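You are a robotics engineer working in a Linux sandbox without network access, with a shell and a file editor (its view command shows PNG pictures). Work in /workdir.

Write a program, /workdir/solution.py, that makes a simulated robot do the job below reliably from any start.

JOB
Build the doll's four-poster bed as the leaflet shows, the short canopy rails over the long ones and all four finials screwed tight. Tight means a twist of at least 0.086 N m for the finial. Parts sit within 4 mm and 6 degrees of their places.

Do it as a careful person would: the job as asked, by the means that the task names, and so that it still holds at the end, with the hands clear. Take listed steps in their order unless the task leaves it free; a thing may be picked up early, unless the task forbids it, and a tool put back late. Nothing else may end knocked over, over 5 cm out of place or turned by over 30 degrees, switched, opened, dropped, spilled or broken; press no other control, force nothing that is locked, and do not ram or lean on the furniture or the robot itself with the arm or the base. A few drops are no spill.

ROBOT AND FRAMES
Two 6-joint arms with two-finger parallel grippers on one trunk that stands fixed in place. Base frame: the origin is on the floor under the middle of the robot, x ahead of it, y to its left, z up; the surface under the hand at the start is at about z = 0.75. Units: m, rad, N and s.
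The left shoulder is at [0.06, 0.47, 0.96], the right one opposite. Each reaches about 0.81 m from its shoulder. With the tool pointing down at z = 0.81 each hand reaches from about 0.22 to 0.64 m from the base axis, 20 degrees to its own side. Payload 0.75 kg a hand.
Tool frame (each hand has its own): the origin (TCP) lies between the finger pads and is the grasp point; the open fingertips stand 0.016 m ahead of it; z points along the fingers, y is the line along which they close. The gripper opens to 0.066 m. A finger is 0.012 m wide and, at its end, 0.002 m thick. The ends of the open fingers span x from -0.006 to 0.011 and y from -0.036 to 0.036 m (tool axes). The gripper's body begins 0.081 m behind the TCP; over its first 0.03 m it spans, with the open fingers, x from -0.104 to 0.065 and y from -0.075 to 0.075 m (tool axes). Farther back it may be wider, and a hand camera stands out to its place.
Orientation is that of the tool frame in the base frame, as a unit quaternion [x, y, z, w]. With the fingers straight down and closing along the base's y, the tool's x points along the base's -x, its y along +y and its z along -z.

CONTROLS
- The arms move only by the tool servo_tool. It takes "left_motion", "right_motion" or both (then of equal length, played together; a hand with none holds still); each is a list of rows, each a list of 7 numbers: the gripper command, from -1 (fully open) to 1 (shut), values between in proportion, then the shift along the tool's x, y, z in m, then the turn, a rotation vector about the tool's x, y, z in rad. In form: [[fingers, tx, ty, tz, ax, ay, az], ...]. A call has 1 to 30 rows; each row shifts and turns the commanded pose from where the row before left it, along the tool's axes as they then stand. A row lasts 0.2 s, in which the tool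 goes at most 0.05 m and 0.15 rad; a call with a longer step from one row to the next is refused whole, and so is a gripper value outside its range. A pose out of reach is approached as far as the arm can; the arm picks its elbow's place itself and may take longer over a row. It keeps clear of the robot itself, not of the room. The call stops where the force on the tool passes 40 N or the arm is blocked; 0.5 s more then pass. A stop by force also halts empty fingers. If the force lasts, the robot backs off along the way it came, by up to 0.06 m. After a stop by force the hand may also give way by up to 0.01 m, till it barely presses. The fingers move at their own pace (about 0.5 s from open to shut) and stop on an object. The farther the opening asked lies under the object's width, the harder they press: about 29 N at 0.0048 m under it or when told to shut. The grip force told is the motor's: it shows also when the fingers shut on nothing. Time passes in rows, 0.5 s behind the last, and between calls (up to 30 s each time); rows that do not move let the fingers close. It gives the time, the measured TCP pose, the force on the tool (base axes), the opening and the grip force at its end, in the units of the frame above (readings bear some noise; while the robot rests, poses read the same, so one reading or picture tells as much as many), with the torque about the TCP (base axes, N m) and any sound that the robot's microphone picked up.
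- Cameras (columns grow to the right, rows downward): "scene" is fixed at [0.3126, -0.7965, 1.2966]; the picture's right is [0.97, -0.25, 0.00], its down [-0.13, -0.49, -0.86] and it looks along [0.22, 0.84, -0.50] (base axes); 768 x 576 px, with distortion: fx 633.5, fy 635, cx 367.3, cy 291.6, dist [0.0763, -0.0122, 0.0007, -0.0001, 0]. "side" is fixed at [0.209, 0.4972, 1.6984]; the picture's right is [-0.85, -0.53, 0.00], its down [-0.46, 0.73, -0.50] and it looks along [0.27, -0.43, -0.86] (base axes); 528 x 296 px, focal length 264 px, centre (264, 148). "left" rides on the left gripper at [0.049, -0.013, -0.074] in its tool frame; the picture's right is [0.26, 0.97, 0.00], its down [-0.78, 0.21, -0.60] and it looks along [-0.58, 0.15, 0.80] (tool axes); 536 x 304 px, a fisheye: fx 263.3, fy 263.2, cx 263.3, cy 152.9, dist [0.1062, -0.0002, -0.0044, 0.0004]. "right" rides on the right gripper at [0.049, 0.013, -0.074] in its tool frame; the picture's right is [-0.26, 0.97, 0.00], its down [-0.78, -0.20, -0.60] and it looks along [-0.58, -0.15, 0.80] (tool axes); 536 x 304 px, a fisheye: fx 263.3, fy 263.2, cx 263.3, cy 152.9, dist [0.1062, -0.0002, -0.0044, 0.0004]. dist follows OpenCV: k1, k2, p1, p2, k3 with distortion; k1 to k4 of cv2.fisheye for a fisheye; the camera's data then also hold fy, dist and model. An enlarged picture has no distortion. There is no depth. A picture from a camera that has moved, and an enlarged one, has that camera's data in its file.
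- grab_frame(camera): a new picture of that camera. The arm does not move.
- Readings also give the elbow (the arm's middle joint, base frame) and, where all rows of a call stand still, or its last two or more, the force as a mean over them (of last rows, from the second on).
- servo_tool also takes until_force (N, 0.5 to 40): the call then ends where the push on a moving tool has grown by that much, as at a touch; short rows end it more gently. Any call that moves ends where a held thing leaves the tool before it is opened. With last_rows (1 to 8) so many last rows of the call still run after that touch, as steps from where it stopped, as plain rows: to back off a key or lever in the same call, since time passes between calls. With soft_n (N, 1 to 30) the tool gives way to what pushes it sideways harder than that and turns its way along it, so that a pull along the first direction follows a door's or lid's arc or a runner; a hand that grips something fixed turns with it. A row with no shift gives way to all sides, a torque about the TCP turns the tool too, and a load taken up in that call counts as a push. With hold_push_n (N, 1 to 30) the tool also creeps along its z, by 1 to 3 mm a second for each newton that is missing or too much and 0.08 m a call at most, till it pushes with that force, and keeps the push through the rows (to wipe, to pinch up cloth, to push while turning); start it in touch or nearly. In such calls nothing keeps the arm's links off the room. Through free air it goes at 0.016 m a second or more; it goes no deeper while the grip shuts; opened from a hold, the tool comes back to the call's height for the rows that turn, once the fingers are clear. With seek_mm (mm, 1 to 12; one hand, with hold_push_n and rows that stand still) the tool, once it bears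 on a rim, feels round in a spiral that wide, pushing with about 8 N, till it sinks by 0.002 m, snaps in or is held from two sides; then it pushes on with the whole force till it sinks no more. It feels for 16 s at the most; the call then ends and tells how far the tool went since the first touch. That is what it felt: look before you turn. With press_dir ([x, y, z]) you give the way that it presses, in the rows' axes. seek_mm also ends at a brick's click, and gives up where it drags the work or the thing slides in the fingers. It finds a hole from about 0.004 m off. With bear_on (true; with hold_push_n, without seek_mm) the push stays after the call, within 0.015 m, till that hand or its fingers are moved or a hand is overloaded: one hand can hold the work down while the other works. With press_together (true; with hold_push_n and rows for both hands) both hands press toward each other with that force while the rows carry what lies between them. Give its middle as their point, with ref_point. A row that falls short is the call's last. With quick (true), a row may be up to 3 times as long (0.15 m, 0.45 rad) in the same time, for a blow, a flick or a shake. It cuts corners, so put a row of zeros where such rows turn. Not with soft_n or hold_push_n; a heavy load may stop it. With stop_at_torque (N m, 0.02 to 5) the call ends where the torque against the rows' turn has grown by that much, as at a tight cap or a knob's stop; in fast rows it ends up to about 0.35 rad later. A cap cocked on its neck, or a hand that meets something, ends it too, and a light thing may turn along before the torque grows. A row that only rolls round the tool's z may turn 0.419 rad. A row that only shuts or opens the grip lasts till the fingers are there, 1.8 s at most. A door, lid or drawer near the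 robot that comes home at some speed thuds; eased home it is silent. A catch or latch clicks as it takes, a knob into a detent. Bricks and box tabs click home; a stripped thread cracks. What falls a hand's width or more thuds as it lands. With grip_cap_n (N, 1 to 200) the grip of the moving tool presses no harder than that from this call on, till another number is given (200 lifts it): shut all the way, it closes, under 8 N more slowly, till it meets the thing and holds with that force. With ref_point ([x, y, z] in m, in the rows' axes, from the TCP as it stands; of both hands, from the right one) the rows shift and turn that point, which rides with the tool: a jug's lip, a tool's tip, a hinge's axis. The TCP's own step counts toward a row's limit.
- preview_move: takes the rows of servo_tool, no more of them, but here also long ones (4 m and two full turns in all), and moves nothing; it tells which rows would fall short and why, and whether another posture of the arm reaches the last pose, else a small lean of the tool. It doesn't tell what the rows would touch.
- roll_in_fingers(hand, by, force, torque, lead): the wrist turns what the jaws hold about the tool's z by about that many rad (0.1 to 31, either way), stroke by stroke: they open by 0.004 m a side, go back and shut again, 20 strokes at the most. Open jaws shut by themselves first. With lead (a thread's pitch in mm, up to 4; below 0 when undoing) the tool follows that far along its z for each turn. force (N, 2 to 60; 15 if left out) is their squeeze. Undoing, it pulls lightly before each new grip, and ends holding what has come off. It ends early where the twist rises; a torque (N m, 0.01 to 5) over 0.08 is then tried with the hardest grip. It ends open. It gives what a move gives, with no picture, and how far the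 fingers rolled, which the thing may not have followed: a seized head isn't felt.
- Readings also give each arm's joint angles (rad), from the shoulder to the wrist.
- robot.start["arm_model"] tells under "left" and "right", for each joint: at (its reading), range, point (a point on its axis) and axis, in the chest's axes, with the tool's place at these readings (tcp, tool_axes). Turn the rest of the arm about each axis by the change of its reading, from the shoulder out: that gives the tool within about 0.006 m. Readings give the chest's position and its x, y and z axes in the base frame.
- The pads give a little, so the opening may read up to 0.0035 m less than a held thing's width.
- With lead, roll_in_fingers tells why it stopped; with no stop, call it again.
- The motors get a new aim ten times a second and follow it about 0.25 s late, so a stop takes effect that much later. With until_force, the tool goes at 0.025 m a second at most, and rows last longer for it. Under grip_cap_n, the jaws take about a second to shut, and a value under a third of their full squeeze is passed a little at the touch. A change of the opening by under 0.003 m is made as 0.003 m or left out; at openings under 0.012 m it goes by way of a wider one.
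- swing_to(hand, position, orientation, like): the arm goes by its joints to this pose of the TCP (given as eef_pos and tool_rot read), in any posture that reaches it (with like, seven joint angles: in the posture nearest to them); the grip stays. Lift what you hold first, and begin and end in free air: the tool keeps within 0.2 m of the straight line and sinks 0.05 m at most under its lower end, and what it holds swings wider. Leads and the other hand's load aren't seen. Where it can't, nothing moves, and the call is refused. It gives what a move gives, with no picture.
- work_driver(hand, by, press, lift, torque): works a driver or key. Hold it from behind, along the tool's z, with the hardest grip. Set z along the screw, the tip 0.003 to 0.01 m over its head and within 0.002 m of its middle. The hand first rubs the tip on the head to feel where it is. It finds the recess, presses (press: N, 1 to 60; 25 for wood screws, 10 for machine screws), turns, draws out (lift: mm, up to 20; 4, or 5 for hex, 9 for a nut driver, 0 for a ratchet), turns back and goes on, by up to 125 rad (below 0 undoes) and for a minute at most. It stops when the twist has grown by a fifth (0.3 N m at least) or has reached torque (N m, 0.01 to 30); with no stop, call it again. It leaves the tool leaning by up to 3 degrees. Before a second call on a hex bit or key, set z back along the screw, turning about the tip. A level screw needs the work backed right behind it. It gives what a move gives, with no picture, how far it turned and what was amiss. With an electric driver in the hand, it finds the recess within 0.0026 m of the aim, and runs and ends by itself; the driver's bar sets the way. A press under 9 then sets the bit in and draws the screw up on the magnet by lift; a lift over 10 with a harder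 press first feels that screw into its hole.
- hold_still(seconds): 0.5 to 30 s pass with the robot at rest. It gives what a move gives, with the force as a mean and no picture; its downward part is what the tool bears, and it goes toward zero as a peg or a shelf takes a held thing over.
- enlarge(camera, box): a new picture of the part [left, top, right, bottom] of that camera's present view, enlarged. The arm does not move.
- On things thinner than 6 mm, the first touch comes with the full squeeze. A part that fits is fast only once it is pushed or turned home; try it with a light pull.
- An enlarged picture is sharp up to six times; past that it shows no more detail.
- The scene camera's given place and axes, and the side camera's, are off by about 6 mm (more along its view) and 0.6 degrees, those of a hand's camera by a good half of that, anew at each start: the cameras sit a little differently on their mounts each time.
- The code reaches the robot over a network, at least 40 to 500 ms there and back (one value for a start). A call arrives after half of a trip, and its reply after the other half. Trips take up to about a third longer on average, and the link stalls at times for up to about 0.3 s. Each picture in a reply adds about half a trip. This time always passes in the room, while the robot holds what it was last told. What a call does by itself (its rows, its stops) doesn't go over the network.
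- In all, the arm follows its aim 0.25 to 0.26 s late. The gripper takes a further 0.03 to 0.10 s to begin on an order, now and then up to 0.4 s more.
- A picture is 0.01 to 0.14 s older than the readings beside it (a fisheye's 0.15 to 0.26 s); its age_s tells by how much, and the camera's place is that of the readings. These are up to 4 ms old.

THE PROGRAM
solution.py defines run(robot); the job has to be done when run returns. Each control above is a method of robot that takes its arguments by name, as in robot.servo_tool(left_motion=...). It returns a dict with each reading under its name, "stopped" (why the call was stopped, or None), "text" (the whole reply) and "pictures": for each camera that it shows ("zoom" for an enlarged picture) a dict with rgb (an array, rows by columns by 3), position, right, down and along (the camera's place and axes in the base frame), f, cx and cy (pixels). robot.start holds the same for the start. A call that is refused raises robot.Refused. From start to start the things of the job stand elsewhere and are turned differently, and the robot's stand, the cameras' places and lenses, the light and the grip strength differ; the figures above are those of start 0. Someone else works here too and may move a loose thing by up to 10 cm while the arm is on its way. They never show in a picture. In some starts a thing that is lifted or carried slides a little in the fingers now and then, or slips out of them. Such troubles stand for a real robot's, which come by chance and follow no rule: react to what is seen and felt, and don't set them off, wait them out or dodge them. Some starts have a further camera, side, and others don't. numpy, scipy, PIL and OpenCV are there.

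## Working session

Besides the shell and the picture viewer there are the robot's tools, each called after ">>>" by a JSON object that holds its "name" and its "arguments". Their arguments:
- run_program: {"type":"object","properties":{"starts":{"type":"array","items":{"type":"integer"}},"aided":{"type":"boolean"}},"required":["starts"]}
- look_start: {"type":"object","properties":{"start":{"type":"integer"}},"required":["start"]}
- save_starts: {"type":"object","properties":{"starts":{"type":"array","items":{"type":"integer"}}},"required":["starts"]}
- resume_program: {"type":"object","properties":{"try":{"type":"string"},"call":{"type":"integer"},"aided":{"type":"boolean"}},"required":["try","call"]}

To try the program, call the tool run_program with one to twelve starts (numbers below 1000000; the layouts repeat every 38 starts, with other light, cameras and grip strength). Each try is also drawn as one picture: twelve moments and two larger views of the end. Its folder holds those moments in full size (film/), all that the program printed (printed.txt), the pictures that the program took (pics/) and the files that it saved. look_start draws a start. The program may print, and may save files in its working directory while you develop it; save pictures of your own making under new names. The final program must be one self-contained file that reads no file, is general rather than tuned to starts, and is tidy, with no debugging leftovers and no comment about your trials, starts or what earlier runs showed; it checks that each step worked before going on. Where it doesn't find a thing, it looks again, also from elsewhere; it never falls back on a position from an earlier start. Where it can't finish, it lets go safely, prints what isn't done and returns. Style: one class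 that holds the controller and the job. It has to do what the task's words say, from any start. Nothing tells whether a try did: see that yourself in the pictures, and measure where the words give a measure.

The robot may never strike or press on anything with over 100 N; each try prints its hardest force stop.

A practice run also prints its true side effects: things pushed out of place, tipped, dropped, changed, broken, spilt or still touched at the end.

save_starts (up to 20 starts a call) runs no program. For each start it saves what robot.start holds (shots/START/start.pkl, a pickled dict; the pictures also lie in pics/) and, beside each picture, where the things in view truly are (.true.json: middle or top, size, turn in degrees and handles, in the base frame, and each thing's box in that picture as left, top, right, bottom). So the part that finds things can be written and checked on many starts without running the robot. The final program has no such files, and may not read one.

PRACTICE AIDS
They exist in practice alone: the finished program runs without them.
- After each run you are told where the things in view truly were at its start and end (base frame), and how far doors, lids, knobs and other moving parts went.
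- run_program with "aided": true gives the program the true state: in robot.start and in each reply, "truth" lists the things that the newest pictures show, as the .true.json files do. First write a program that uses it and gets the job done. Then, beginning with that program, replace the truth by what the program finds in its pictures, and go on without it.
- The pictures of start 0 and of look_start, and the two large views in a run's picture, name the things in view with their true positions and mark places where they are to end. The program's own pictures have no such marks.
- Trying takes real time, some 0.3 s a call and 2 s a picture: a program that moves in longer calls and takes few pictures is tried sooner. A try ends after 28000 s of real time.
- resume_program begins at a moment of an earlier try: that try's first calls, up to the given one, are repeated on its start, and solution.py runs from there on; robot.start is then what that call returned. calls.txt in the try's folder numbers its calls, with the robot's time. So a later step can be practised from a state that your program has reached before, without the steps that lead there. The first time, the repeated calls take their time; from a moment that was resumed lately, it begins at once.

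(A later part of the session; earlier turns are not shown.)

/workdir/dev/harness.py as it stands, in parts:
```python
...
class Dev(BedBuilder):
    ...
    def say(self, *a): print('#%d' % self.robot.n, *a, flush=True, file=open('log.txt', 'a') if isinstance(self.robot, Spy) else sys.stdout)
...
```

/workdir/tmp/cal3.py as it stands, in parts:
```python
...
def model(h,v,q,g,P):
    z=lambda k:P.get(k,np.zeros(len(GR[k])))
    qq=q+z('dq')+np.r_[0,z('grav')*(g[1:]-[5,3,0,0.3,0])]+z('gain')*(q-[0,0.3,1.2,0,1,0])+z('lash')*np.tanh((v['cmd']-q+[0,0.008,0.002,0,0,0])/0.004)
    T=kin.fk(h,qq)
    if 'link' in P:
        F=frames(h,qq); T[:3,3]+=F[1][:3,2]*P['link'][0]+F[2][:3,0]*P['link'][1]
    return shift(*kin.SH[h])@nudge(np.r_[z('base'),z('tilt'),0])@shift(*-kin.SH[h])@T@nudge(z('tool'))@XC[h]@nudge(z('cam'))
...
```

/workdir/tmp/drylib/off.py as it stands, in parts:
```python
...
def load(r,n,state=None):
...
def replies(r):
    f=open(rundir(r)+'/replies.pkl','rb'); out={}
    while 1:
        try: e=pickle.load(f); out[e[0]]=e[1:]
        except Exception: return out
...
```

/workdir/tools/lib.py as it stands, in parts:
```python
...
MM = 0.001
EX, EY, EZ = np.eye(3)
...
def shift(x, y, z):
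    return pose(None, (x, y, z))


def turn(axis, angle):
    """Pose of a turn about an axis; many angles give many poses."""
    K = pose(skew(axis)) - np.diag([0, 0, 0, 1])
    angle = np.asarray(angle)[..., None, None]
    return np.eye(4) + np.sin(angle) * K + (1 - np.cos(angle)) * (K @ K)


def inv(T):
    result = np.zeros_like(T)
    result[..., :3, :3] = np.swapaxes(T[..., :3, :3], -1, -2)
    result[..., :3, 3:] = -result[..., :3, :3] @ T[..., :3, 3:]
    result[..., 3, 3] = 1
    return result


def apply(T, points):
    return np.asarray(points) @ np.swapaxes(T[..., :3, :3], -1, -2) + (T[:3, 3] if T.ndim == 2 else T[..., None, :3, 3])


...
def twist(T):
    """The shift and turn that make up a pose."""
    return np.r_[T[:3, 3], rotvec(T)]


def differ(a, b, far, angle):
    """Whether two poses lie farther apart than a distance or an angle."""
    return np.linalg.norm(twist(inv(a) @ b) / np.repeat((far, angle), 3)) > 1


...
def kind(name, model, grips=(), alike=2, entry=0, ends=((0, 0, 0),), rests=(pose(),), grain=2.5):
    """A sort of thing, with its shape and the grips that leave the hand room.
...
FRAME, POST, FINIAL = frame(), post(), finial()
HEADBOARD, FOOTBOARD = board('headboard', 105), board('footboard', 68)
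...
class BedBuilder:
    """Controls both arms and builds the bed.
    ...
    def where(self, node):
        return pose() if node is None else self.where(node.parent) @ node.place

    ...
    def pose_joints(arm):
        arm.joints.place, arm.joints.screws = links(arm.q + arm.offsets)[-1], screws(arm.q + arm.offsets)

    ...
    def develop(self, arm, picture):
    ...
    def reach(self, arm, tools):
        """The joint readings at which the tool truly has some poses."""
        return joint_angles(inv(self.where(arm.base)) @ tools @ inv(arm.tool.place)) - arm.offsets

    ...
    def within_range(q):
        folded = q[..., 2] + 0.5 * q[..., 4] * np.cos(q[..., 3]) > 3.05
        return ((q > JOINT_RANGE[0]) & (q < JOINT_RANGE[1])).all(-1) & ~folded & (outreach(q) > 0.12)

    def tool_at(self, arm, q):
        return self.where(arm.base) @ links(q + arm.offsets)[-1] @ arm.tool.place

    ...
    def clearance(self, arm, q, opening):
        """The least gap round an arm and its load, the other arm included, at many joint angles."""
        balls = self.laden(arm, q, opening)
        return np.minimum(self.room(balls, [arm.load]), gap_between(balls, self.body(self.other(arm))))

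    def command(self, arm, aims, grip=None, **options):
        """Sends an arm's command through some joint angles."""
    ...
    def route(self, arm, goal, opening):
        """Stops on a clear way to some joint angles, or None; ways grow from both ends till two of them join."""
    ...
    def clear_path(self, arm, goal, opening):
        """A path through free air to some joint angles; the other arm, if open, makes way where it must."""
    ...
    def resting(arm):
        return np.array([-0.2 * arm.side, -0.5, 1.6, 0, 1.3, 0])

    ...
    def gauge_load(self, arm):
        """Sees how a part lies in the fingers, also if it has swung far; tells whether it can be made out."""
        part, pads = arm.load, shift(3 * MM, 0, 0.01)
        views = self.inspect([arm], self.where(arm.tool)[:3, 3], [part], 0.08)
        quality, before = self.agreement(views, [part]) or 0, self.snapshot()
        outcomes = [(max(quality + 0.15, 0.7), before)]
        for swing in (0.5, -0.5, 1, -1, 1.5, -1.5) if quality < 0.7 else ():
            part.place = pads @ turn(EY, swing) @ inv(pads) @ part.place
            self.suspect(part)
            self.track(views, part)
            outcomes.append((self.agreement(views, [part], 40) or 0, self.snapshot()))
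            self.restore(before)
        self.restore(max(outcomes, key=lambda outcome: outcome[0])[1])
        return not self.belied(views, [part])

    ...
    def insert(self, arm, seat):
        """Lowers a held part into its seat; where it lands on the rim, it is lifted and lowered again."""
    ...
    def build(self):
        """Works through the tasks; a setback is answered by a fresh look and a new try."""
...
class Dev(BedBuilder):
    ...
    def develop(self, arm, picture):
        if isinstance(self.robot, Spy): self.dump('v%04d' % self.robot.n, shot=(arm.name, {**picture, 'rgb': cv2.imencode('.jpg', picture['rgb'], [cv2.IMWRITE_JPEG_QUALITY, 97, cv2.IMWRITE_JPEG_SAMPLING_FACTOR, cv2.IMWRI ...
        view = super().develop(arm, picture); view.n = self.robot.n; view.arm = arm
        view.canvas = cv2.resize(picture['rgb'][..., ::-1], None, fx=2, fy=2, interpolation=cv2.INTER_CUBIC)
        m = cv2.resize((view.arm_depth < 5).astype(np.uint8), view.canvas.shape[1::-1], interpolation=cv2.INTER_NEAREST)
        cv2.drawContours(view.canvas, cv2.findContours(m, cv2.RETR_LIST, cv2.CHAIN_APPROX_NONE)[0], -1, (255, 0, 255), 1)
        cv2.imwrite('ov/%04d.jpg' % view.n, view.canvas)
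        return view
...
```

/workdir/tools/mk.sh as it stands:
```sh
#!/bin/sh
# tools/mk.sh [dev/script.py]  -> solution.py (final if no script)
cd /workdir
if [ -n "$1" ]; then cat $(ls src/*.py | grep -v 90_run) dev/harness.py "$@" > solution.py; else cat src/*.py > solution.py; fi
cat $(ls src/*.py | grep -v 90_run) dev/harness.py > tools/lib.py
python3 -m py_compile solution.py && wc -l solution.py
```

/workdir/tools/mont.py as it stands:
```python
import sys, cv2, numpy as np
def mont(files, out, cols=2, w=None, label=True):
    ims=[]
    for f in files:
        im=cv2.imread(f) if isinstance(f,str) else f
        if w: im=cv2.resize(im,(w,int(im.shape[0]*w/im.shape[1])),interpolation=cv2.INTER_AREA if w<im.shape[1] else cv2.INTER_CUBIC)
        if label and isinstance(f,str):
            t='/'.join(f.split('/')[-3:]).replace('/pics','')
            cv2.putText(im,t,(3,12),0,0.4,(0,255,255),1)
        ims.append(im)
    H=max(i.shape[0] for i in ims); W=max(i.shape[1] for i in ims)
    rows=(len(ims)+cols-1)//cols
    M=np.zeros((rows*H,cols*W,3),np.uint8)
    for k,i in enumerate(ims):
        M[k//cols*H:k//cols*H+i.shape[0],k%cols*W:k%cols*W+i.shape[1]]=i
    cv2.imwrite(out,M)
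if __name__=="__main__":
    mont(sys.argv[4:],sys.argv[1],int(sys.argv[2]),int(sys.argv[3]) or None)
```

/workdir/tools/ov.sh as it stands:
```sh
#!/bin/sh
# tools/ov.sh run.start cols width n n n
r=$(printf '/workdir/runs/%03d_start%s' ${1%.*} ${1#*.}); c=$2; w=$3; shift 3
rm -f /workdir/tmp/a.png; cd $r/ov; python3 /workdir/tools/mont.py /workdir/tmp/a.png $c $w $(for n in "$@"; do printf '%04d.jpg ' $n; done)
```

```bash
cd /workdir && sed -n 70,140p dev/harness.py | cut -c1-220; cat > dev/swing.py <<'E'
class Swing(Dev):
    armed = None
    def meeting(self, part, giver, given, taken):
        given = Record(grips=given.grips, widths=given.widths, costs=given.costs - 1.3 * (given.grips[:, 0, 3] / 0.06) ** 2)
        return super().meeting(part, giver, given, taken)
    def drive(self, arm, path, *a, **k):
        if self.armed is not None and arm.load:
            self.armed -= 1
            if self.armed < 0:
                self.armed = None; cap = float(self.dice.choice([1, 1, 2])); self.say('INJECTED cap', cap)
                self.command(arm, [arm.aim] * 2, grip_cap_n=cap); self.command(arm, [arm.aim] * 2, grip_cap_n=200)
        return super().drive(arm, path, *a, **k)
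    def carry(self, arm, place):
        part = arm.load
        lever = np.hypot(*(apply(self.where(part), part.kind.model.middle) - self.where(arm.tool)[:3, 3])[:2])
        self.say('CARRY', part.kind.name, 'lever %.0f' % (lever * 1e3))
        if lever > 0.04 and part.number not in self.victims: self.victims.append(part.number); self.armed = int(self.dice.integers(1, 5))
        try: super().carry(arm, place)
        finally: self.armed = None
    def gauge_load(self, arm):
        was = arm.load.place; t = time.process_time(); ok = super().gauge_load(arm); part = arm.load
        mid = apply(self.where(part), part.kind.model.middle)
        tr = min(self.robot.truth, key=lambda t: np.linalg.norm(t['centre'] - mid))
        self.say('GAUGE', ok, twist(part.place @ inv(was)) * 1e3, 'err', (mid - tr['centre']) * 1e3, tr['name'], '%.1fs' % (time.process_time() - t))
        return ok
    def tasks(self):
        return [t for t in super().tasks() if t[1] not in (self.tighten, self.check) and not (t[1] == self.install and t[2][0] in (FINIAL, HEADBOARD, FOOTBOARD)) and not (t[1] == self.search and t[2][0].kind is FINIAL)]
def run(robot):
    d = Swing(robot); d.until = 90; d.victims = []
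    d.dice = np.random.default_rng(int(os.getcwd().split('start')[-1]))
    d.build()
E
tools/mk.sh dev/swing.py
```

```text
        self.quiet, self.trail, was, t = True, [], thing.place, time.process_time()
        q = super().track(views, thing); self.quiet = False; each = []
        for v in views:
            m = self.marks(v, [thing], 5)
            if len(m.pixel) >= 12:
                f = fine_step(v, m, self.looseness(thing, (0.1, 0.1, 0.1, 1, 1, 1)), np.zeros(6), 1); f.view, f.thing = v, thing
                self.paint(f, q and q > CREDIBLE, False); each.append('%s%d:%d/%.2f' % (v.arm.name[0], v.n, len(m.pixel), f.quality))
        if q is not None: self.say('   trk' if q > CREDIBLE else '   LOST', thing.kind.name, thing.number, 'q%.2f' % q, *each, 'h%d' % len(self.trail), adjoint(shift(*-thing.kind.model.middle)) @ twist(inv(was) @ thing.p
        return q
    def agreement(self, *a):
        q = super().agreement(*a); self.__dict__.setdefault('trail', []).append(q or 0); return q
    def refit(self, views, part, guess):
        fit = super().refit(views, part, guess); m = part.kind.model.middle
        self.say('   refit', len(views), part.kind.name, apply(guess, m) * 1e3, '->', apply(fit.place, m) * 1e3, np.degrees(rotvec(fit.place)), 'p%.2f q%.2f c%.1f' % (fit.proof, self.agreement(views, [part]) or 0, self.c
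    def lose(self, thing): self.say('LOSE', thing.kind.name, thing.number, self.where(thing)[:3, 3] * 1e3); super().lose(thing)
    def find(self, part, *a):
        r = super().find(part, *a); self.say('FOUND' if r else 'notfound', part.kind.name, part.number, apply(self.where(part), part.kind.model.middle) * 1e3, 'up', self.where(part)[2, :3] * 100); return r
    def pick(self, arm, part, n): self.say('pick', arm.name, part.number, desc(part.kind, n)); super().pick(arm, part, n)
    def hand_over(self, g, t, part, n, place): self.say('over', t.name, desc(part.kind, n), place[:3, 3] * 1e3); super().hand_over(g, t, part, n, place)
    def clasp(self, arm, part, n):
        try: super().clasp(arm, part, n)
        finally: self.say('clasp', arm.name, 'opening %.1f of %.1f' % (arm.opening * 1e3, part.kind.spans[n] * 1e3))
    def shove(self, part): super().shove(part); self.say('SHOVE', self.is_lost(part))
    def lower(self, arm, seat, height, aside=0):
        part = arm.load; before = self.offset(part, seat).ravel() * 1e3; o = super().lower(arm, seat, height, aside)
        self.say('lower %.0f' % (height * 1e3), before, '->', o.ravel() * 1e3, 'sd', np.sqrt(np.diag(self.doubt_of_ends(part, seat))) * 1e4, 'aside', np.ravel(aside) * 1e3); return o
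    def drive(self, arm, *a, **k):
        r = super().drive(arm, *a, **k)
        if getattr(self, 'felt', None) is not None and k.get('free') is False and 'grip_cap_n' in k: self.felt.append('%.2f/%.1f' % (r[arm.name + '_ft_torque'][2], arm.opening * 1e3))
        return r
    def stroke(self, arm, finial, grips, squeeze, *a):
        self.felt = []
        try: return super().stroke(arm, finial, grips, squeeze, *a)
        finally: self.say('stroke', arm.name[0], len(grips), 't%.0f' % np.degrees(np.arccos(-grips[0][2, 2])), 'N%s' % squeeze, *self.felt, finial.place[:3, 3] * 1e3, *['yaw %d' % t['yaw'] for t in self.robot.truth if t[
    def install(self, sort, seat):
        super().install(sort, seat)
        part = min((t for t in self.family(self.frame) if t.kind is sort), key=lambda t: np.linalg.norm(t.place[:3, 3] - seat[:3, 3]))
        self.say('DONE', min((twist(inv(s) @ part.place) for s in seat @ sort.alike), key=np.linalg.norm) * 1e3)
    def attempt(self, words, method, *a):
        self.count = getattr(self, 'count', -1) + 1; self.dump('task%02d' % self.count)
        k = next((str(k) for k, s in enumerate(STEPS) if len(a) == 2 and s[1] is a[1]), words[:2] + str(getattr(a[0], 'number', '') if a else ''))
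        self.say('=== STEP', k, 'task%02d' % self.count, words, 'cpu %.0f' % time.process_time(), time.strftime('%X'))
        def call():
            try: method(*a)
            except Exception as e:
                self.say('MISHAP', repr(e), '/'.join(f.name for f in traceback.extract_tb(e.__traceback__)[1:])); raise
        if os.path.exists('/workdir/dev/STOP') or self.count >= getattr(self, 'until', 99): raise KeyError('stop')
        return super().attempt(words, call)
    def report(self):
        sd = np.sqrt(np.diag(self.covariance)) * 1e3
        for a in self.arms: self.say(a.name, 'dq', a.offsets * 1e3, sd[a.joints.states], 'cam', twist(inv(CAMERA_MOUNTS[a.name]) @ a.camera.place) * 1e3, sd[a.camera.states], 'base', twist(shift(*-a.shoulder) @ a.base.pl
        for t in self.things: self.say(t.number, t.kind.name, apply(self.where(t), t.kind.model.middle) * 1e3, np.degrees(rotvec(self.where(t))), 'rel', twist(t.place) * 1e3)
2306 solution.py
```

>>> {"name": "run_program", "arguments": {"starts": [67,130,131,155], "aided": true}}

```text
start 67: the program ran to its end; ended at 815 s after 546 calls; force stops 0; side effects: none; picture: runs/040_start67/film.png
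truly, at the start (base frame, m): doll bed frame middle [0.51, -0.051, 0.78], turned -84.0 degrees; bed slat middle [0.316, 0.233, 0.771], turned -85.0 degrees; bed slat middle [0.374, 0.237, 0.771], turned -85.0 degrees; bed slat middle [0.432, 0.242, 0.771], turned -85.0 degrees; bed slat middle [0.49, 0.247, 0.771], turned -85.0 degrees; doll bed headboard middle [0.449, -0.304, 0.811], turned -91.0 degrees; doll bed footboard middle [0.448, -0.394, 0.793], turned -91.0 degrees; bedpost middle [0.585, -0.267, 0.853], turned -91.0 degrees; bedpost middle [0.584, -0.323, 0.853], turned -91.0 degrees; bedpost middle [0.584, -0.379, 0.853], turned -91.0 degrees; bedpost middle [0.583, -0.435, 0.853], turned -91.0 degrees; long canopy rail middle [0.317, -0.05, 0.77], turned -90.0 degrees; short canopy rail middle [0.546, 0.251, 0.77], turned -85.0 degrees; long canopy rail middle [0.369, -0.05, 0.77], turned -90.0 degrees; short canopy rail middle [0.599, 0.256, 0.77], turned -85.0 degrees; finial middle [0.335, -0.264, 0.771], turned -91.0 degrees
truly, at the end (base frame, m): doll bed frame middle [0.519, -0.047, 0.78], turned -87.0 degrees; bed slat middle [0.515, 0.039, 0.805], turned -177.0 degrees; bed slat middle [0.518, -0.019, 0.805], turned 3.0 degrees; bed slat middle [0.523, -0.134, 0.805], turned -177.0 degrees; bed slat middle [0.521, -0.076, 0.805], turned -177.0 degrees; doll bed headboard middle [0.449, -0.304, 0.811], turned -91.0 degrees; doll bed footboard middle [0.448, -0.394, 0.793], turned -91.0 degrees; bedpost middle [0.605, -0.178, 0.887], turned 3.0 degrees; bedpost middle [0.445, -0.186, 0.887], turned 3.0 degrees; bedpost middle [0.433, 0.084, 0.887], turned -87.0 degrees; bedpost middle [0.593, 0.091, 0.887], turned -87.0 degrees; long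 canopy rail middle [0.599, -0.044, 0.962], turned -87.0 degrees; short canopy rail middle [0.526, -0.181, 0.97], turned -178.0 degrees; long canopy rail middle [0.44, -0.05, 0.962], turned -88.0 degrees; short canopy rail middle [0.513, 0.087, 0.97], turned 3.0 degrees; finial middle [0.335, -0.264, 0.771], turned -91.0 degrees

start 130: the program ran to its end; ended at 1164 s after 739 calls; force stops 0; side effects: none; picture: runs/040_start130/film.png
truly, at the start (base frame, m): doll bed frame middle [0.52, -0.091, 0.78], turned -91.0 degrees; bed slat middle [0.329, 0.196, 0.771], turned -91.0 degrees; bed slat middle [0.387, 0.194, 0.771], turned -91.0 degrees; bed slat middle [0.445, 0.193, 0.771], turned -91.0 degrees; bed slat middle [0.503, 0.192, 0.771], turned -91.0 degrees; doll bed headboard middle [0.45, -0.36, 0.811], turned -90.0 degrees; doll bed footboard middle [0.45, -0.45, 0.793], turned -90.0 degrees; bedpost middle [0.585, -0.321, 0.853], turned -90.0 degrees; bedpost middle [0.585, -0.377, 0.853], turned -90.0 degrees; bedpost middle [0.585, -0.433, 0.853], turned -90.0 degrees; bedpost middle [0.585, -0.489, 0.853], turned -90.0 degrees; long canopy rail middle [0.307, -0.103, 0.77], turned -88.0 degrees; short canopy rail middle [0.559, 0.191, 0.77], turned -91.0 degrees; long canopy rail middle [0.359, -0.1, 0.77], turned -88.0 degrees; short canopy rail middle [0.613, 0.19, 0.77], turned -91.0 degrees; finial middle [0.411, -0.274, 0.76], turned -102.0 degrees
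truly, at the end (base frame, m): doll bed frame middle [0.521, -0.09, 0.78], turned -90.0 degrees; bed slat middle [0.522, -0.061, 0.805], turned 180.0 degrees; bed slat middle [0.522, -0.004, 0.805], turned 180.0 degrees; bed slat middle [0.521, -0.177, 0.805], turned 180.0 degrees; bed slat middle [0.521, -0.119, 0.805], turned 180.0 degrees; doll bed headboard middle [0.45, -0.36, 0.811], turned -90.0 degrees; doll bed footboard middle [0.45, -0.45, 0.793], turned -90.0 degrees; bedpost middle [0.442, 0.045, 0.887], turned -1.0 degrees; bedpost middle [0.6, -0.226, 0.887], turned 0.0 degrees; bedpost middle [0.441, -0.225, 0.887], turned 0.0 degrees; bedpost middle [0.602, 0.044, 0.887], turned -89.0 degrees; long canopy rail middle [0.441, -0.089, 0.962], turned -90.0 degrees; short canopy rail middle [0.522, 0.045, 0.97], turned 0.0 degrees; long canopy rail middle [0.601, -0.091, 0.962], turned 90.0 degrees; short canopy rail middle [0.521, -0.225, 0.97], turned 180.0 degrees; finial middle [0.409, -0.274, 0.76], turned -154.0 degrees
Setback while trying to fit a long rail: the long rail has slid in the fingers

start 131: the program ran to its end; ended at 968 s after 596 calls; force stops 0; side effects: none; picture: runs/040_start131/film.png
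truly, at the start (base frame, m): doll bed frame middle [0.574, -0.003, 0.78], turned -88.0 degrees; bed slat middle [0.38, 0.29, 0.771], turned -91.0 degrees; bed slat middle [0.438, 0.289, 0.771], turned -91.0 degrees; bed slat middle [0.496, 0.288, 0.771], turned -91.0 degrees; bed slat middle [0.554, 0.287, 0.771], turned -91.0 degrees; doll bed headboard middle [0.5, -0.26, 0.811], turned -90.0 degrees; doll bed footboard middle [0.5, -0.35, 0.793], turned -90.0 degrees; bedpost middle [0.635, -0.221, 0.853], turned -90.0 degrees; bedpost middle [0.635, -0.277, 0.853], turned -90.0 degrees; bedpost middle [0.635, -0.333, 0.853], turned -90.0 degrees; bedpost middle [0.635, -0.389, 0.853], turned -90.0 degrees; long canopy rail middle [0.354, 0.003, 0.77], turned -90.0 degrees; short canopy rail middle [0.61, 0.286, 0.77], turned -91.0 degrees; long canopy rail middle [0.406, 0.003, 0.77], turned -90.0 degrees; short canopy rail middle [0.663, 0.285, 0.77], turned -91.0 degrees; finial middle [0.397, -0.236, 0.768], turned -45.0 degrees
truly, at the end (base frame, m): doll bed frame middle [0.575, -0.003, 0.78], turned -88.0 degrees; bed slat middle [0.574, 0.026, 0.805], turned -178.0 degrees; bed slat middle [0.572, 0.084, 0.805], turned -178.0 degrees; bed slat middle [0.577, -0.031, 0.805], turned -178.0 degrees; bed slat middle [0.579, -0.089, 0.805], turned -178.0 degrees; doll bed headboard middle [0.5, -0.26, 0.811], turned -90.0 degrees; doll bed footboard middle [0.5, -0.35, 0.793], turned -90.0 degrees; bedpost middle [0.66, -0.134, 0.887], turned -87.0 degrees; bedpost middle [0.501, -0.141, 0.888], turned -86.0 degrees; bedpost middle [0.49, 0.129, 0.888], turned -87.0 degrees; bedpost middle [0.649, 0.135, 0.887], turned 92.0 degrees; long canopy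 rail middle [0.655, 0.001, 0.962], turned -88.0 degrees; short canopy rail middle [0.57, 0.132, 0.97], turned 2.0 degrees; long canopy rail middle [0.495, -0.005, 0.962], turned -88.0 degrees; short canopy rail middle [0.58, -0.138, 0.97], turned -178.0 degrees; finial middle [0.397, -0.236, 0.768], turned -45.0 degrees

start 155: the program ran to its end; ended at 981 s after 679 calls; force stops 0; side effects: none; picture: runs/040_start155/film.png
truly, at the start (base frame, m): doll bed frame middle [0.514, -0.069, 0.78], turned -88.0 degrees; bed slat middle [0.319, 0.235, 0.771], turned -87.0 degrees; bed slat middle [0.376, 0.238, 0.771], turned -87.0 degrees; bed slat middle [0.434, 0.242, 0.771], turned -87.0 degrees; bed slat middle [0.492, 0.245, 0.771], turned -87.0 degrees; doll bed headboard middle [0.45, -0.31, 0.811], turned -90.0 degrees; doll bed footboard middle [0.45, -0.4, 0.793], turned -90.0 degrees; bedpost middle [0.585, -0.271, 0.853], turned -90.0 degrees; bedpost middle [0.585, -0.327, 0.853], turned -90.0 degrees; bedpost middle [0.585, -0.383, 0.853], turned -90.0 degrees; bedpost middle [0.585, -0.439, 0.853], turned -90.0 degrees; long canopy rail middle [0.31, -0.054, 0.77], turned -95.0 degrees; short canopy rail middle [0.548, 0.249, 0.77], turned -87.0 degrees; long canopy rail middle [0.361, -0.059, 0.77], turned -95.0 degrees; short canopy rail middle [0.602, 0.252, 0.77], turned -87.0 degrees; finial middle [0.307, -0.25, 0.768], turned 55.0 degrees
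truly, at the end (base frame, m): doll bed frame middle [0.537, -0.059, 0.78], turned -81.0 degrees; bed slat middle [0.532, -0.03, 0.805], turned 9.0 degrees; bed slat middle [0.523, 0.027, 0.805], turned -171.0 degrees; bed slat middle [0.541, -0.087, 0.805], turned -171.0 degrees; bed slat middle [0.551, -0.144, 0.805], turned -171.0 degrees; doll bed headboard middle [0.45, -0.31, 0.811], turned -90.0 degrees; doll bed footboard middle [0.45, -0.4, 0.793], turned -90.0 degrees; bedpost middle [0.638, -0.179, 0.888], turned 9.0 degrees; bedpost middle [0.48, -0.205, 0.887], turned 9.0 degrees; bedpost middle [0.436, 0.062, 0.887], turned -81.0 degrees; bedpost middle [0.594, 0.087, 0.888], turned -81.0 degrees; long canopy rail middle [0.616, -0.046, 0.962], turned -81.0 degrees; short canopy rail middle [0.516, 0.074, 0.97], turned 9.0 degrees; long canopy rail middle [0.458, -0.072, 0.962], turned -81.0 degrees; short canopy rail middle [0.559, -0.191, 0.97], turned -170.0 degrees; finial middle [0.307, -0.25, 0.768], turned 55.0 degrees
Setback while trying to fit a long rail: the long rail has slid in the fingers
```

```bash
cd /workdir; for s in 67 130 131 155; do echo "-- $s  gauges: $(grep -c GAUGE runs/040_start$s/log.txt) false: $(grep -c 'GAUGE False' runs/040_start$s/log.txt)"; grep -E "INJECTED|GAUGE|MISHAP|CARRY (slat|long|short)" runs/040_start$s/log.txt | grep -E -A1 "INJECTED|MISHAP|False" | grep -v '^--' | sed 's/  */ /g; s/\[ /[/g' | cut -c1-130; done; grep -E "INJECTED|GAUGE|MISHAP|CARRY (slat|long|short)" runs/040_start155/log.txt | awk '/CARRY/{if(n)print " gauges",n; n=0; printf "%s", $0; c=1} /GAUGE/{n++} END{print " gauges",n}' | cut -c1-200
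```

```text
-- 67  gauges: 28 false: 4
#149 INJECTED cap 1.0
#153 GAUGE True [0. -0. -0.1 -0.4 -0.7 -0.1] err [-1.5 -6. 1. ] bed slat 0.1s
#201 INJECTED cap 1.0
#205 GAUGE True [0.2 -0. -0.1 -0.1 -5.1 0.7] err [-0.4 -5.4 0.7] bed slat 0.1s
#367 INJECTED cap 1.0
#371 GAUGE False [-0. 0. 0. 0. 0. 0.] err [-2.8 -27.1 76.9] long canopy rail 1.2s
#373 GAUGE False [-0. 0. 0. 0. 0. 0.] err [-2.2 -27.7 77.4] long canopy rail 1.1s
#375 GAUGE False [-0. 0. 0. 0. 0. 0.] err [-0.2 -30.1 76.9] long canopy rail 1.2s
#377 GAUGE False [-0. 0. 0. 0. 0. 0.] err [1.2 -33. 75.6] long canopy rail 0.9s
#379 GAUGE True [-3.9 -0.9 12.2 11.9 744. -17.1] err [-2.6 -10.3 -3.6] long canopy rail 0.8s
#496 INJECTED cap 1.0
#500 GAUGE True [0.2 -0.1 -0.3 -0.1 -0.8 0.5] err [-2.4 -13.2 3.9] short canopy rail 0.1s
-- 130  gauges: 41 false: 0
#148 INJECTED cap 1.0
#152 GAUGE True [0.3 -0.1 0.3 2.9 -7.4 -1.9] err [1. 3.9 -0.1] bed slat 0.2s
#207 INJECTED cap 1.0
#211 GAUGE True [-0. 0. 0. 0.3 1.7 -0.2] err [0.1 4. -0.2] bed slat 0.1s
#490 INJECTED cap 1.0
#494 GAUGE True [-5. 0.2 15.6 -14.1 1286.3 5.7] err [1.4 2.9 -1.2] long canopy rail 0.8s
#520 MISHAP RuntimeError('the long rail has slid in the fingers') install/install/insert
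#526 GAUGE True [-0.3 -0.2 -0. 2.7 61.7 0.4] err [0.8 3.1 0.4] long canopy rail 0.1s
#674 INJECTED cap 1.0
#678 GAUGE True [0.1 -0. -0.1 -0.6 1. 0.1] err [-0.4 5.4 1.5] short canopy rail 0.1s
-- 131  gauges: 43 false: 0
#157 INJECTED cap 1.0
#161 GAUGE True [0. 0. -0. -0. 1.6 -0.1] err [6.9 6.7 2.2] bed slat 0.1s
#213 INJECTED cap 1.0
#217 GAUGE True [0. -0. 0. 0.1 0.7 1. ] err [7.2 6.8 1. ] bed slat 0.1s
#446 INJECTED cap 2.0
#450 GAUGE True [0.9 -0.1 -1. 4.1 -12.3 -3. ] err [9.3 4.9 1.2] long canopy rail 0.1s
#522 INJECTED cap 1.0
#526 GAUGE True [0.3 0. -0.1 3.5 -28.2 -5.8] err [6.8 7. 1.3] short canopy rail 0.1s
-- 155  gauges: 67 false: 0
#103 INJECTED cap 1.0
#107 GAUGE True [-0.6 -0.1 -0.2 4.1 -21.5 -3.2] err [17.7 -2.8 -0.5] bed slat 0.1s
#250 INJECTED cap 1.0
#254 GAUGE True [-0. -0. 0. 0.1 1.1 -0.3] err [18.9 -1.2 0.8] bed slat 0.1s
#466 INJECTED cap 1.0
#470 GAUGE True [-3.5 -0.2 0.8 6.8 276.6 6.6] err [17.3 -3.4 3.8] long canopy rail 0.2s
#470 MISHAP RuntimeError('the long rail has slid in the fingers') install/install/fetch/hand_over/hand_over/carry/carry
#475 GAUGE True [-2.7 -0. 3. -19.7 257.6 10.3] err [19.2 -1. 1.3] long canopy rail 0.2s
#630 INJECTED cap 2.0
#634 GAUGE True [0. 0. 0.1 -0.6 -0.9 -0.1] err [18.9 -2.2 1. ] short canopy rail 0.1s
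#71 CARRY slat lever 7#101 CARRY slat lever 77 gauges 14
#142 CARRY slat lever 7#178 CARRY slat lever 76 gauges 4
#200 CARRY slat lever 2#241 CARRY slat lever 76 gauges 30
#315 CARRY slat lever 25#462 CARRY long rail lever 105 gauges 4
#487 CARRY long rail lever 112 gauges 7
#512 CARRY long rail lever 4#557 CARRY long rail lever 0#588 CARRY short rail lever 7#623 CARRY short rail lever 84 gauges 8
#654 CARRY short rail lever 2 gauges 0
```

```bash
cd /workdir && cat > tools/frm.py <<'E'
# frm.py run.start : when the bed frame truly moved (aided harness run)
import sys,pickle,numpy as np
for a in sys.argv[1:]:
    r,s=a.split('.'); f=open('/workdir/runs/%03d_start%s/replies.pkl'%(int(r),s),'rb'); last=None; out=[]
    while True:
        try: n,name,k,rep=pickle.load(f)
        except EOFError: break
        for t in rep.get('truth') or []:
            if t[0]=='doll bed frame':
                p=np.r_[np.array(t[1][:2])*1e3,t[2]]
                if last is not None and np.abs(p-last[1]).max()>2.5: out.append('%d-%d %s'%(last[0],n,(p-last[1]).round()))
                last=n,p
    print(a,*out)
E
python3 tools/frm.py 40.67 40.130 40.131 40.155; grep -vE "trk |see |REJ|LOST|refit" runs/040_start155/log.txt | awk -F'[# ]' '$2>=455 && $2<=490' | sed 's/  */ /g; s/\[ /[/g' | cut -c1-150; tools/ov.sh 40.67 5 300 366 371 375 377 379
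```

```text
40.67 373-375 [ 8.  5. -3.]
40.130
40.131
40.155 470-475 [22. 10.  7.]
#455 DONE [0.2 0.1 -0.1 2.6 -0.6 -6.8]
#455 === STEP 10 task09 fit a long rail cpu 86 07:52:48
#455 pick left 13 (107,0,17 t10 w18)
#460 clasp left opening 16.9 of 18.0
#462 over right (0,10,4 t90 w8) [503. -77.6 1068.8]
#462 CARRY long rail lever 105
#464 GAUGE True [0.1 -0. 0.1 0.6 2.4 -1. ] err [18.5 -2.5 -2.2] long canopy rail 0.1s
#466 GAUGE True [0. 0. 0. 2.1 0.1 -0.3] err [19.6 -1.8 -1.3] long canopy rail 0.1s
#466 INJECTED cap 1.0
#470 GAUGE True [-3.5 -0.2 0.8 6.8 276.6 6.6] err [17.3 -3.4 3.8] long canopy rail 0.2s
#470 MISHAP RuntimeError('the long rail has slid in the fingers') install/install/fetch/hand_over/hand_over/carry/carry
#470 === STEP re task10 recover cpu 89 07:53:11
#471 === STEP ta task11 take a hand away cpu 89 07:53:13
#472 === STEP ta task12 take a hand away cpu 89 07:53:21
#475 GAUGE True [-2.7 -0. 3. -19.7 257.6 10.3] err [19.2 -1. 1.3] long canopy rail 0.2s
#487 === STEP 10 task13 fit a long rail cpu 94 07:54:04
#487 over right (0,10,4 t90 w8) [434.5 -57.1 976.2]
#487 CARRY long rail lever 112
#489 GAUGE True [-0.1 0. 0.2 -2.3 11.8 -1.8] err [19. -1.9 0.2] long canopy rail 0.1s[ WARN:0@0.012] global loadsave.cpp:275 findDecoder imread_('0366.jpg'): can't open/read file: check file path/integrity
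Traceback (most recent call last):
  File "/workdir/tools/mont.py", line 18, in <module>
    mont(sys.argv[4:],sys.argv[1],int(sys.argv[2]),int(sys.argv[3]) or None)
    ~~~~^^^^^^^^^^^^^^^^^^^^^^^^^^^^^^^^^^^^^^^^^^^^^^^^^^^^^^^^^^^^^^^^^^^^
  File "/workdir/tools/mont.py", line 6, in mont
    if w: im=cv2.resize(im,(w,int(im.shape[0]*w/im.shape[1])),interpolation=cv2.INTER_AREA if w<im.shape[1] else cv2.INTER_CUBIC)
                                  ^^^^^^^^
AttributeError: 'NoneType' object has no attribute 'shape'
```

View /workdir/tmp/a.png

```text
The path /workdir/tmp/a.png does not exist. Please provide a valid path.
```

```bash
cd /workdir && tools/ov.sh 40.67 5 300 367 371 375 377 379; grep -E "^#37[15] " runs/040_start67/log.txt | sed 's/  */ /g; s/\[ /[/g' | cut -c1-150
```

```text
#371 LOST long rail 13 q0.15 l371:91/0.15 h3 [0. 0. 0. 0. 0. 0.] 0.15 0.15 0.54
#371 LOST long rail 13 q0.34 l371:71/0.06 h3 [0. 0. 0. 0. 0. 0.] 0.34 0.06 0.06
#371 LOST long rail 13 q0.39 l371:119/0.22 h3 [0. 0. 0. 0. 0. 0.] 0.39 0.22 0.52
#371 LOST long rail 13 q0.17 l371:117/0.17 h3 [0. 0. 0. 0. 0. 0.] 0.17 0.61 0.17
#371 LOST long rail 13 q0.30 l371:111/0.30 h3 [0. -0. 0. 0. 0. 0.] 0.30 0.30 0.30
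#371 LOST long rail 13 q0.20 l371:146/0.20 h3 [0. 0. 0. 0. 0. 0.] 0.20 0.20 0.20
#371 LOST long rail 13 q0.14 l371:72/0.14 h3 [0. 0. 0. 0. 0. 0.] 0.14 0.14 0.26
#371 GAUGE False [-0. 0. 0. 0. 0. 0.] err [-2.8 -27.1 76.9] long canopy rail 1.2s
#375 LOST long rail 13 q0.27 l375:87/0.27 h3 [0. 0. 0. 0. 0. 0.] 0.27 0.27 0.27
#375 LOST long rail 13 q0.14 l375:72/0.14 h3 [0. 0. 0. 0. 0. 0.] 0.14 0.47 0.14
#375 LOST long rail 13 q0.27 l375:127/0.27 h3 [0. 0. 0. 0. 0. 0.] 0.27 0.27 0.27
#375 LOST long rail 13 q0.14 l375:111/0.14 h3 [0. 0. 0. 0. 0. 0.] 0.14 0.14 0.14
#375 LOST long rail 13 q0.29 l375:105/0.29 h3 [0. -0. 0. 0. 0. 0.] 0.29 0.29 0.29
#375 LOST long rail 13 q0.23 l375:152/0.23 h3 [0. 0. 0. 0. 0. 0.] 0.23 0.23 0.23
#375 LOST long rail 13 q0.20 l375:78/0.20 h3 [0. 0. 0. 0. 0. 0.] 0.20 0.20 0.20
#375 GAUGE False [-0. 0. 0. 0. 0. 0.] err [-0.2 -30.1 76.9] long canopy rail 1.2s
```

View /workdir/tmp/a.png

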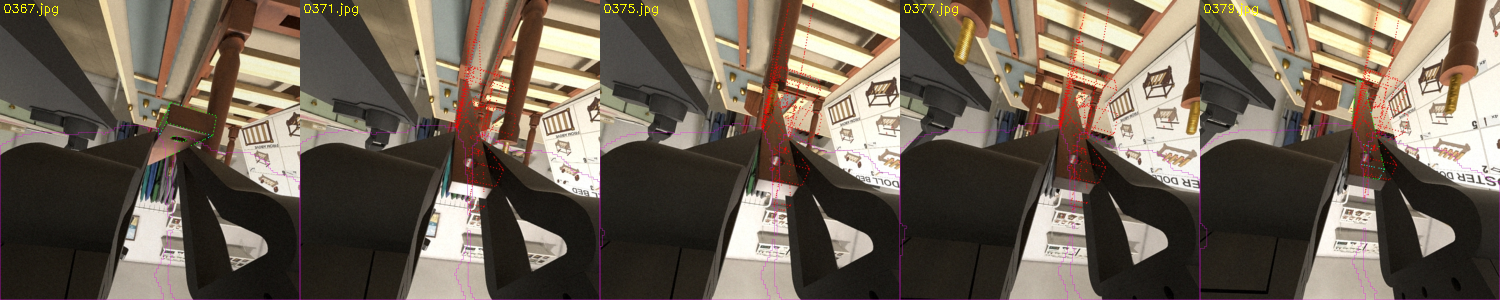

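```bash
cd /workdir && python3 - <<'E'
import sys; sys.path.insert(0,'tools'); from ed import *
sub('75','(0.5, -0.5, 1, -1, 1.5, -1.5) if quality < 0.7 else ():','np.linspace(-1.7, 1.7, 18) if quality < 0.7 else ():')
fn('75','carry','''
    def carry(self, arm, place):
        """Takes a held part to a pose; one that juts out is watched on the way, since it could swing down."""
        part = arm.load
        juts = np.hypot(*(apply(self.where(part), part.kind.model.middle) - self.where(arm.tool)[:3, 3])[:2]) > 0.04
        for _ in range(4):
            grip = inv(part.place)
            path = self.clear_path(arm, self.reach(arm, place @ grip), arm.opening)
            for leg in np.array_split(path, len(path) // 2) if juts and len(path) > 3 else [path]:
                self.drive(arm, leg)
                unseen = juts and not self.gauge_load(arm)
                if unseen or differ(grip, inv(part.place), 0.01, 0.1):
                    break
            else:
                return
            touched = self.clearance(arm, leg, arm.opening).min() < 0
            if unseen or touched or not self.within_range(self.reach(arm, place @ inv(part.place))):
                break
        raise RuntimeError(f'the {part.kind.name} has slid in the fingers')
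''')
E
tools/mk.sh; cat tools/off.py; cat > tmp/ga.py <<'E'
import sys; sys.path.insert(0,'/workdir/tools')
from off import *
import re
class G(Dev):
    def say(s,*a): pass
    def paint(s,*a): pass
    def photograph(s,arm,pts):
        p=dict(s.shot[1]); p['rgb']=cv2.imdecode(p['rgb'],1); v=BedBuilder.develop(s,arm,p); v.n=0; v.arm=arm; return v
rng=np.random.default_rng(0)
for st in sys.argv[1:]:
    D='/workdir/runs/040_start'+st; ns=[(int(l.split()[0][1:]),'False' in l) for l in open(D+'/log.txt') if 'GAUGE' in l]; out=[]
    for i,(n,bad) in enumerate(ns):
        if not bad and i%4: continue
        d=G(None,D+'/st/v%04d.pkl'%n); arm=d.arms[d.shot[0]=='right']; part=arm.load; was=part.place; pads=shift(3*MM,0,0.01)
        sw=0 if bad else rng.choice([-1,1])*rng.uniform(.2,1.2)
        part.place=shift(*rng.normal(0,.002,3)*(1,0,1)*(not bad))@pads@turn(EY,sw)@inv(pads)@was
        ok=d.gauge_load(arm); out.append('%s %.1f>%s%.2f'%(part.kind.name[:2],sw,'' if ok else 'NO',twist(part.place@inv(was))[4]))
    print(st,' | '.join(out),flush=True)
E
cd tmp; python3 ga.py 67 130 > e1.txt 2>&1 & python3 ga.py 131 155 > e2.txt 2>&1; wait; cat e1.txt e2.txt
```

```text
2159 solution.py
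import os,sys,glob
os.environ['OMP_NUM_THREADS']='1'
sys.path.insert(0,'/workdir/tools')
from lib import *
os.makedirs('/workdir/tmp/off',exist_ok=True); os.chdir('/workdir/tmp/off')
def rundir(r): return glob.glob('/workdir/runs/%03d_start%s'%tuple([int(r.split('.')[0]),r.split('.')[1]]))[0]
def shots(r): return [int(f[-8:-4]) for f in sorted(glob.glob(rundir(r)+'/st/v*.pkl'))]
def load(r,n,state=None):
    "state just before picture n (or another state, with the arms of that picture)"
    d=Dev(None,rundir(r)+'/st/v%04d.pkl'%n); name,pic=d.shot
    if pic['rgb'].ndim<3: pic['rgb']=cv2.imdecode(pic['rgb'],1)
    if state:
        e=Dev(None,rundir(r)+'/st/%s.pkl'%state)
        for a,b in zip(e.arms,d.arms): a.q,a.opening=b.q,b.opening; e.reset(a.tool,a.joints,pose(),np.repeat([.2,1.3],3)); e.pose_joints(a)
        d=e
    d.robot.n=n; arm=d.arms[name=='right']
    return d,d.develop(arm,pic)
def mont(files,cols=3,w=620,out='/workdir/tmp/a.png'): os.system('python3 /workdir/tools/mont.py %s %d %d %s'%(out,cols,w,' '.join(f if isinstance(f,str) else 'ov/%04d.jpg'%f for f in files)))
def replies(r):
    f=open(rundir(r)+'/replies.pkl','rb'); out={}
    while 1:
        try: e=pickle.load(f); out[e[0]]=e[1:]
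        except Exception: return out
def extra(rep): return [l for l in rep['text'].split('\n') if not l.startswith(('left','right','chest','clock'))]
67 sl 0.5>0.01 | sl 1.1>-0.01 | sl 1.0>-0.01 | lo 0.9>0.01 | lo 0.0>0.74 | lo 0.0>NO0.00 | lo 0.0>0.76 | lo 0.0>0.76 | lo 0.6>-0.00 | sh 0.5>-0.03
130 sl 0.8>0.04 | sl -0.6>-0.00 | sl -1.0>-0.02 | sl -0.3>-0.02 | lo 0.4>0.01 | lo 0.3>1.32 | lo 1.1>-0.01 | lo -1.1>-0.02 | sh -1.1>-0.01 | sh 0.7>1.39 | sh 1.1>0.01
131 sl 0.5>0.02 | sl 1.1>-0.02 | sl 1.0>0.01 | sl 0.9>0.04 | lo -0.6>-0.00 | lo -0.8>-0.04 | lo 0.9>0.53 | sh 0.3>-0.01 | sh -1.1>-0.00 | sh -0.5>0.01 | sh -0.4>-0.00
155 sl 1.0>0.95 | sl 0.4>0.04 | sl -0.3>0.00 | sl 0.5>-0.01 | sl 0.6>0.03 | sl -1.2>-0.00 | sl -0.7>0.00 | sl -0.6>0.00 | sl 0.3>0.00 | sl 1.1>-0.02 | sl -1.2>0.02 | sl -1.0>0.09 | lo -0.6>-0.04 | lo -0.2>0.02 | lo 0.7>-0.03 | sh 0.5>0.05 | sh -0.5>-0.02
```

```bash
cd /workdir && rm -rf runs/040_*/pics runs/040_*/st runs/040_*/ov runs/038_start{34,35,28}/pics; grep -n "def gauge_load" -A36 src/75*.py; tools/mk.sh; awk 'length>120' solution.py | wc -l; export OPENBLAS_NUM_THREADS=1; python3 tools/dry.py 26 27 30 31 32 66 > tmp/e1.txt 2>&1 & python3 tools/dry.py 33 34 35 36 37 71 > tmp/e2.txt 2>&1; wait; cat tmp/e1.txt tmp/e2.txt | cut -c1-220
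```

```text
85:    def gauge_load(self, arm):
86-        """Sees how a part lies in the fingers, also if it has swung far; tells whether it can be made out."""
87-        part, pads = arm.load, shift(3 * MM, 0, 0.01)
88-        views = self.inspect([arm], self.where(arm.tool)[:3, 3], [part], 0.08)
89-        quality, before = self.agreement(views, [part]) or 0, self.snapshot()
90-        outcomes = [(max(quality + 0.15, 0.7), before)]
91-        for swing in np.linspace(-1.7, 1.7, 18) if quality < 0.7 else ():
92-            part.place = pads @ turn(EY, swing) @ inv(pads) @ part.place
93-            self.suspect(part)
94-            self.track(views, part)
95-            outcomes.append((self.agreement(views, [part], 40) or 0, self.snapshot()))
96-            self.restore(before)
97-        self.restore(max(outcomes, key=lambda outcome: outcome[0])[1])
98-        return not self.belied(views, [part])
99-
100-    def carry(self, arm, place):
101-        """Takes a held part to a pose; one that juts out is watched on the way, since it could swing down."""
102-        part = arm.load
103-        juts = np.hypot(*(apply(self.where(part), part.kind.model.middle) - self.where(arm.tool)[:3, 3])[:2]) > 0.04
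104-        for _ in range(4):
105-            grip = inv(part.place)
106-            path = self.clear_path(arm, self.reach(arm, place @ grip), arm.opening)
107-            for leg in np.array_split(path, len(path) // 2) if juts and len(path) > 3 else [path]:
108-                self.drive(arm, leg)
109-                unseen = juts and not self.gauge_load(arm)
110-                if unseen or differ(grip, inv(part.place), 0.01, 0.1):
111-                    break
112-            else:
113-                return
114-            touched = self.clearance(arm, leg, arm.opening).min() < 0
115-            if unseen or touched or not self.within_range(self.reach(arm, place @ inv(part.place))):
116-                break
117-        raise RuntimeError(f'the {part.kind.name} has slid in the fingers')
118-
119-    def hand_over(self, giver, taker, part, number, place):
120-        """Passes a part to the other hand; one that has turned so that the hands would meet is left for a new plan."""
121-        grip, width = part.kind.grips[number], part.kind.widths[number]
2159 solution.py
0
  26 8 post pick r(0,0,72 t35 w19) LONG! 319 insert/watch/travel/travel/clear_path q2 1.21 q4 0.64 2.0s
  26 9 post pick r(0,0,72 t35 w19) LONG! 450 insert/watch/travel/travel/clear_path q2 1.85 q4 0.53 1.6s
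26 [534. -32.] calls 195 rows 2240 overs 6 downs 1 cpu 49 r43/t0 l23/t25 r15/t45 l12/t50
27 [527. -83.] calls 180 rows 2018 overs 5 downs 0 cpu 39 l12/t55 r43/t0 r17/t45 l20/t35
30 [511.  60.] calls 203 rows 2004 overs 3 downs 1 cpu 48 r23/t25 l43/t0 l19/t45 r14/t55
31 [533. -67.] calls 193 rows 2177 overs 6 downs 1 cpu 42 r43/t0 l14/t55 l21/t35 r15/t45
32 [511. -20.] calls 189 rows 2137 overs 5 downs 1 cpu 45 l14/t45 l43/t0 r15/t45 r43/t0
66 [ 570. -102.] calls 229 rows 2169 overs 7 downs 1 cpu 38 l17/t45 l6/t60 r43/t0 r15/t45
33 [531. -42.] calls 187 rows 1852 overs 5 downs 0 cpu 41 l13/t55 l22/t25 r17/t45 r43/t0
34 [511. -29.] calls 197 rows 2084 overs 5 downs 2 cpu 47 l16/t45 l43/t0 r43/t0 r15/t45
35 [497. -48.] calls 193 rows 1847 overs 4 downs 0 cpu 35 l42/t0 r18/t45 l15/t50 r43/t0
  36 14 finial pick r(0,0,20 t0 w21) down [38. -6.] up1 pick l(-3,-5,18 t35 w21) FAIL the left arm finds no clear way fetch/pick/pick/travel/travel/clear_path 14.8s
36 [525.  30.] calls 180 rows 1993 overs 5 downs 1 cpu 50 l16/t50 l43/t0 r15/t50 r43/t0
37 [533.  53.] calls 210 rows 2063 overs 4 downs 1 cpu 47 l16/t45 r21/t25 l43/t0 r13/t55
71 [531. -42.] calls 198 rows 1830 overs 5 downs 0 cpu 39 l22/t25 r43/t0 r17/t45 l13/t55
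```

```bash
cd /workdir && cat > tmp/nw.py <<'E'
import sys; sys.path.insert(0,'/workdir/tools')
from dry import *
d=Dev(None,'/workdir/tmp/off/st/dry36_14.pkl'); a=d.arms[0]
print(a.q*100,d.arms[1].q*100,d.goal*100,a.opening, d.arms[1].grip)
for op in (0.033,0.066):
    print(op,d.clearance(a,np.array([a.q,d.goal]),op)*1e3, d.tool_at(a,d.goal)[:3,2:].T*1e3, d.tool_at(a,a.q)[:3,2:].T*1e3)
    for k in range(3):
        t=time.time(); w=d.route(a,d.goal,op); print(w and len(w),'%.0f'%(time.time()-t),end=' | ')
    print()
a.q=d.resting(a); d.pose_joints(a)
for k in range(4):
    t=time.time(); w=d.route(a,d.goal,0.066); print(w and len(w),'%.0f'%(time.time()-t),end=' | ')
E
OPENBLAS_NUM_THREADS=1 python3 tmp/nw.py
```

```text
[-20. -50. 160.   0. 130.   0.] [ 92.1  75.1 122.3   0.  116.8 -78.2] [-119.6   76.4  136.1   70.3   69.4 -128.3] 0.066 0.034
0.033 [ 30.  -44.1] [[ 530.3 -218.7 -819.2]
 [ 350.7  -44.5  814.3]] [[ 662.7 -134.3 -736.7]
 [ 364.2  408.1 1240.9]]
4 0 | 3 0 | 4 0 | 
0.066 [ 30.  -44.1] [[ 530.3 -218.7 -819.2]
 [ 350.7  -44.5  814.3]] [[ 662.7 -134.3 -736.7]
 [ 364.2  408.1 1240.9]]
3 0 | 3 0 | 4 0 | 
3 0 | 4 0 | 3 0 | 3 0 | 
```

```bash
cd /workdir && cat > tmp/nw.py <<'E'
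import sys; sys.path.insert(0,'/workdir/tools')
from dry import *
d=Dev(None,'/workdir/tmp/off/st/dry36_14.pkl'); a=d.arms[1]
print(d.clearance(a,a.q,a.opening)*1e3, d.tool_at(a,a.q)[:3].T*1e3)
for k in range(10):
    t=time.time(); w=d.route(a,d.resting(a),a.opening); print(w and len(w),'%.0f'%(time.time()-t),end=' | ')
print()
T=d.where(a.tool)
for dirn in ((0,0,1),(-1,0,1),(-1,0,0),(0,-1,0),(-.5,-.5,.5)):
    print(dirn,d.clearance(a,d.reach(a,np.array([shift(*np.array(dirn)*s)@T for s in np.arange(0,.16,.015)])),a.opening)*1e3)
E
OPENBLAS_NUM_THREADS=1 python3 tmp/nw.py
```

```text
14.509271609783173 [[  133.   -991.1    -1.8]
 [ -991.1  -133.     -0.4]
 [    0.2     1.8 -1000. ]
 [  377.2   -52.6   822. ]]
None 4 | None 4 | None 4 | None 4 | 4 4 | 4 3 | None 4 | 4 1 | None 4 | None 5 | 
(0, 0, 1) [ 14.5   0.9 -14.1 -25.2 -10.2   4.8   4.5   8.3  16.7  23.6  28.3]
(-1, 0, 1) [14.5  2.6  2.5 15.8 30.  30.  30.  30.  30.  30.  30. ]
(-1, 0, 0) [14.5 17.  21.5 30.  30.  30.  30.  30.  30.  20.2  6.5]
(0, -1, 0) [ 14.5   2.8 -11.9 -26.5 -20.  -25.3 -11.3   2.9  17.2  25.6  29.3]
(-0.5, -0.5, 0.5) [14.5  8.5  2.3 -0.6  1.1  3.2  8.6 15.7 23.3 30.  30. ]
```

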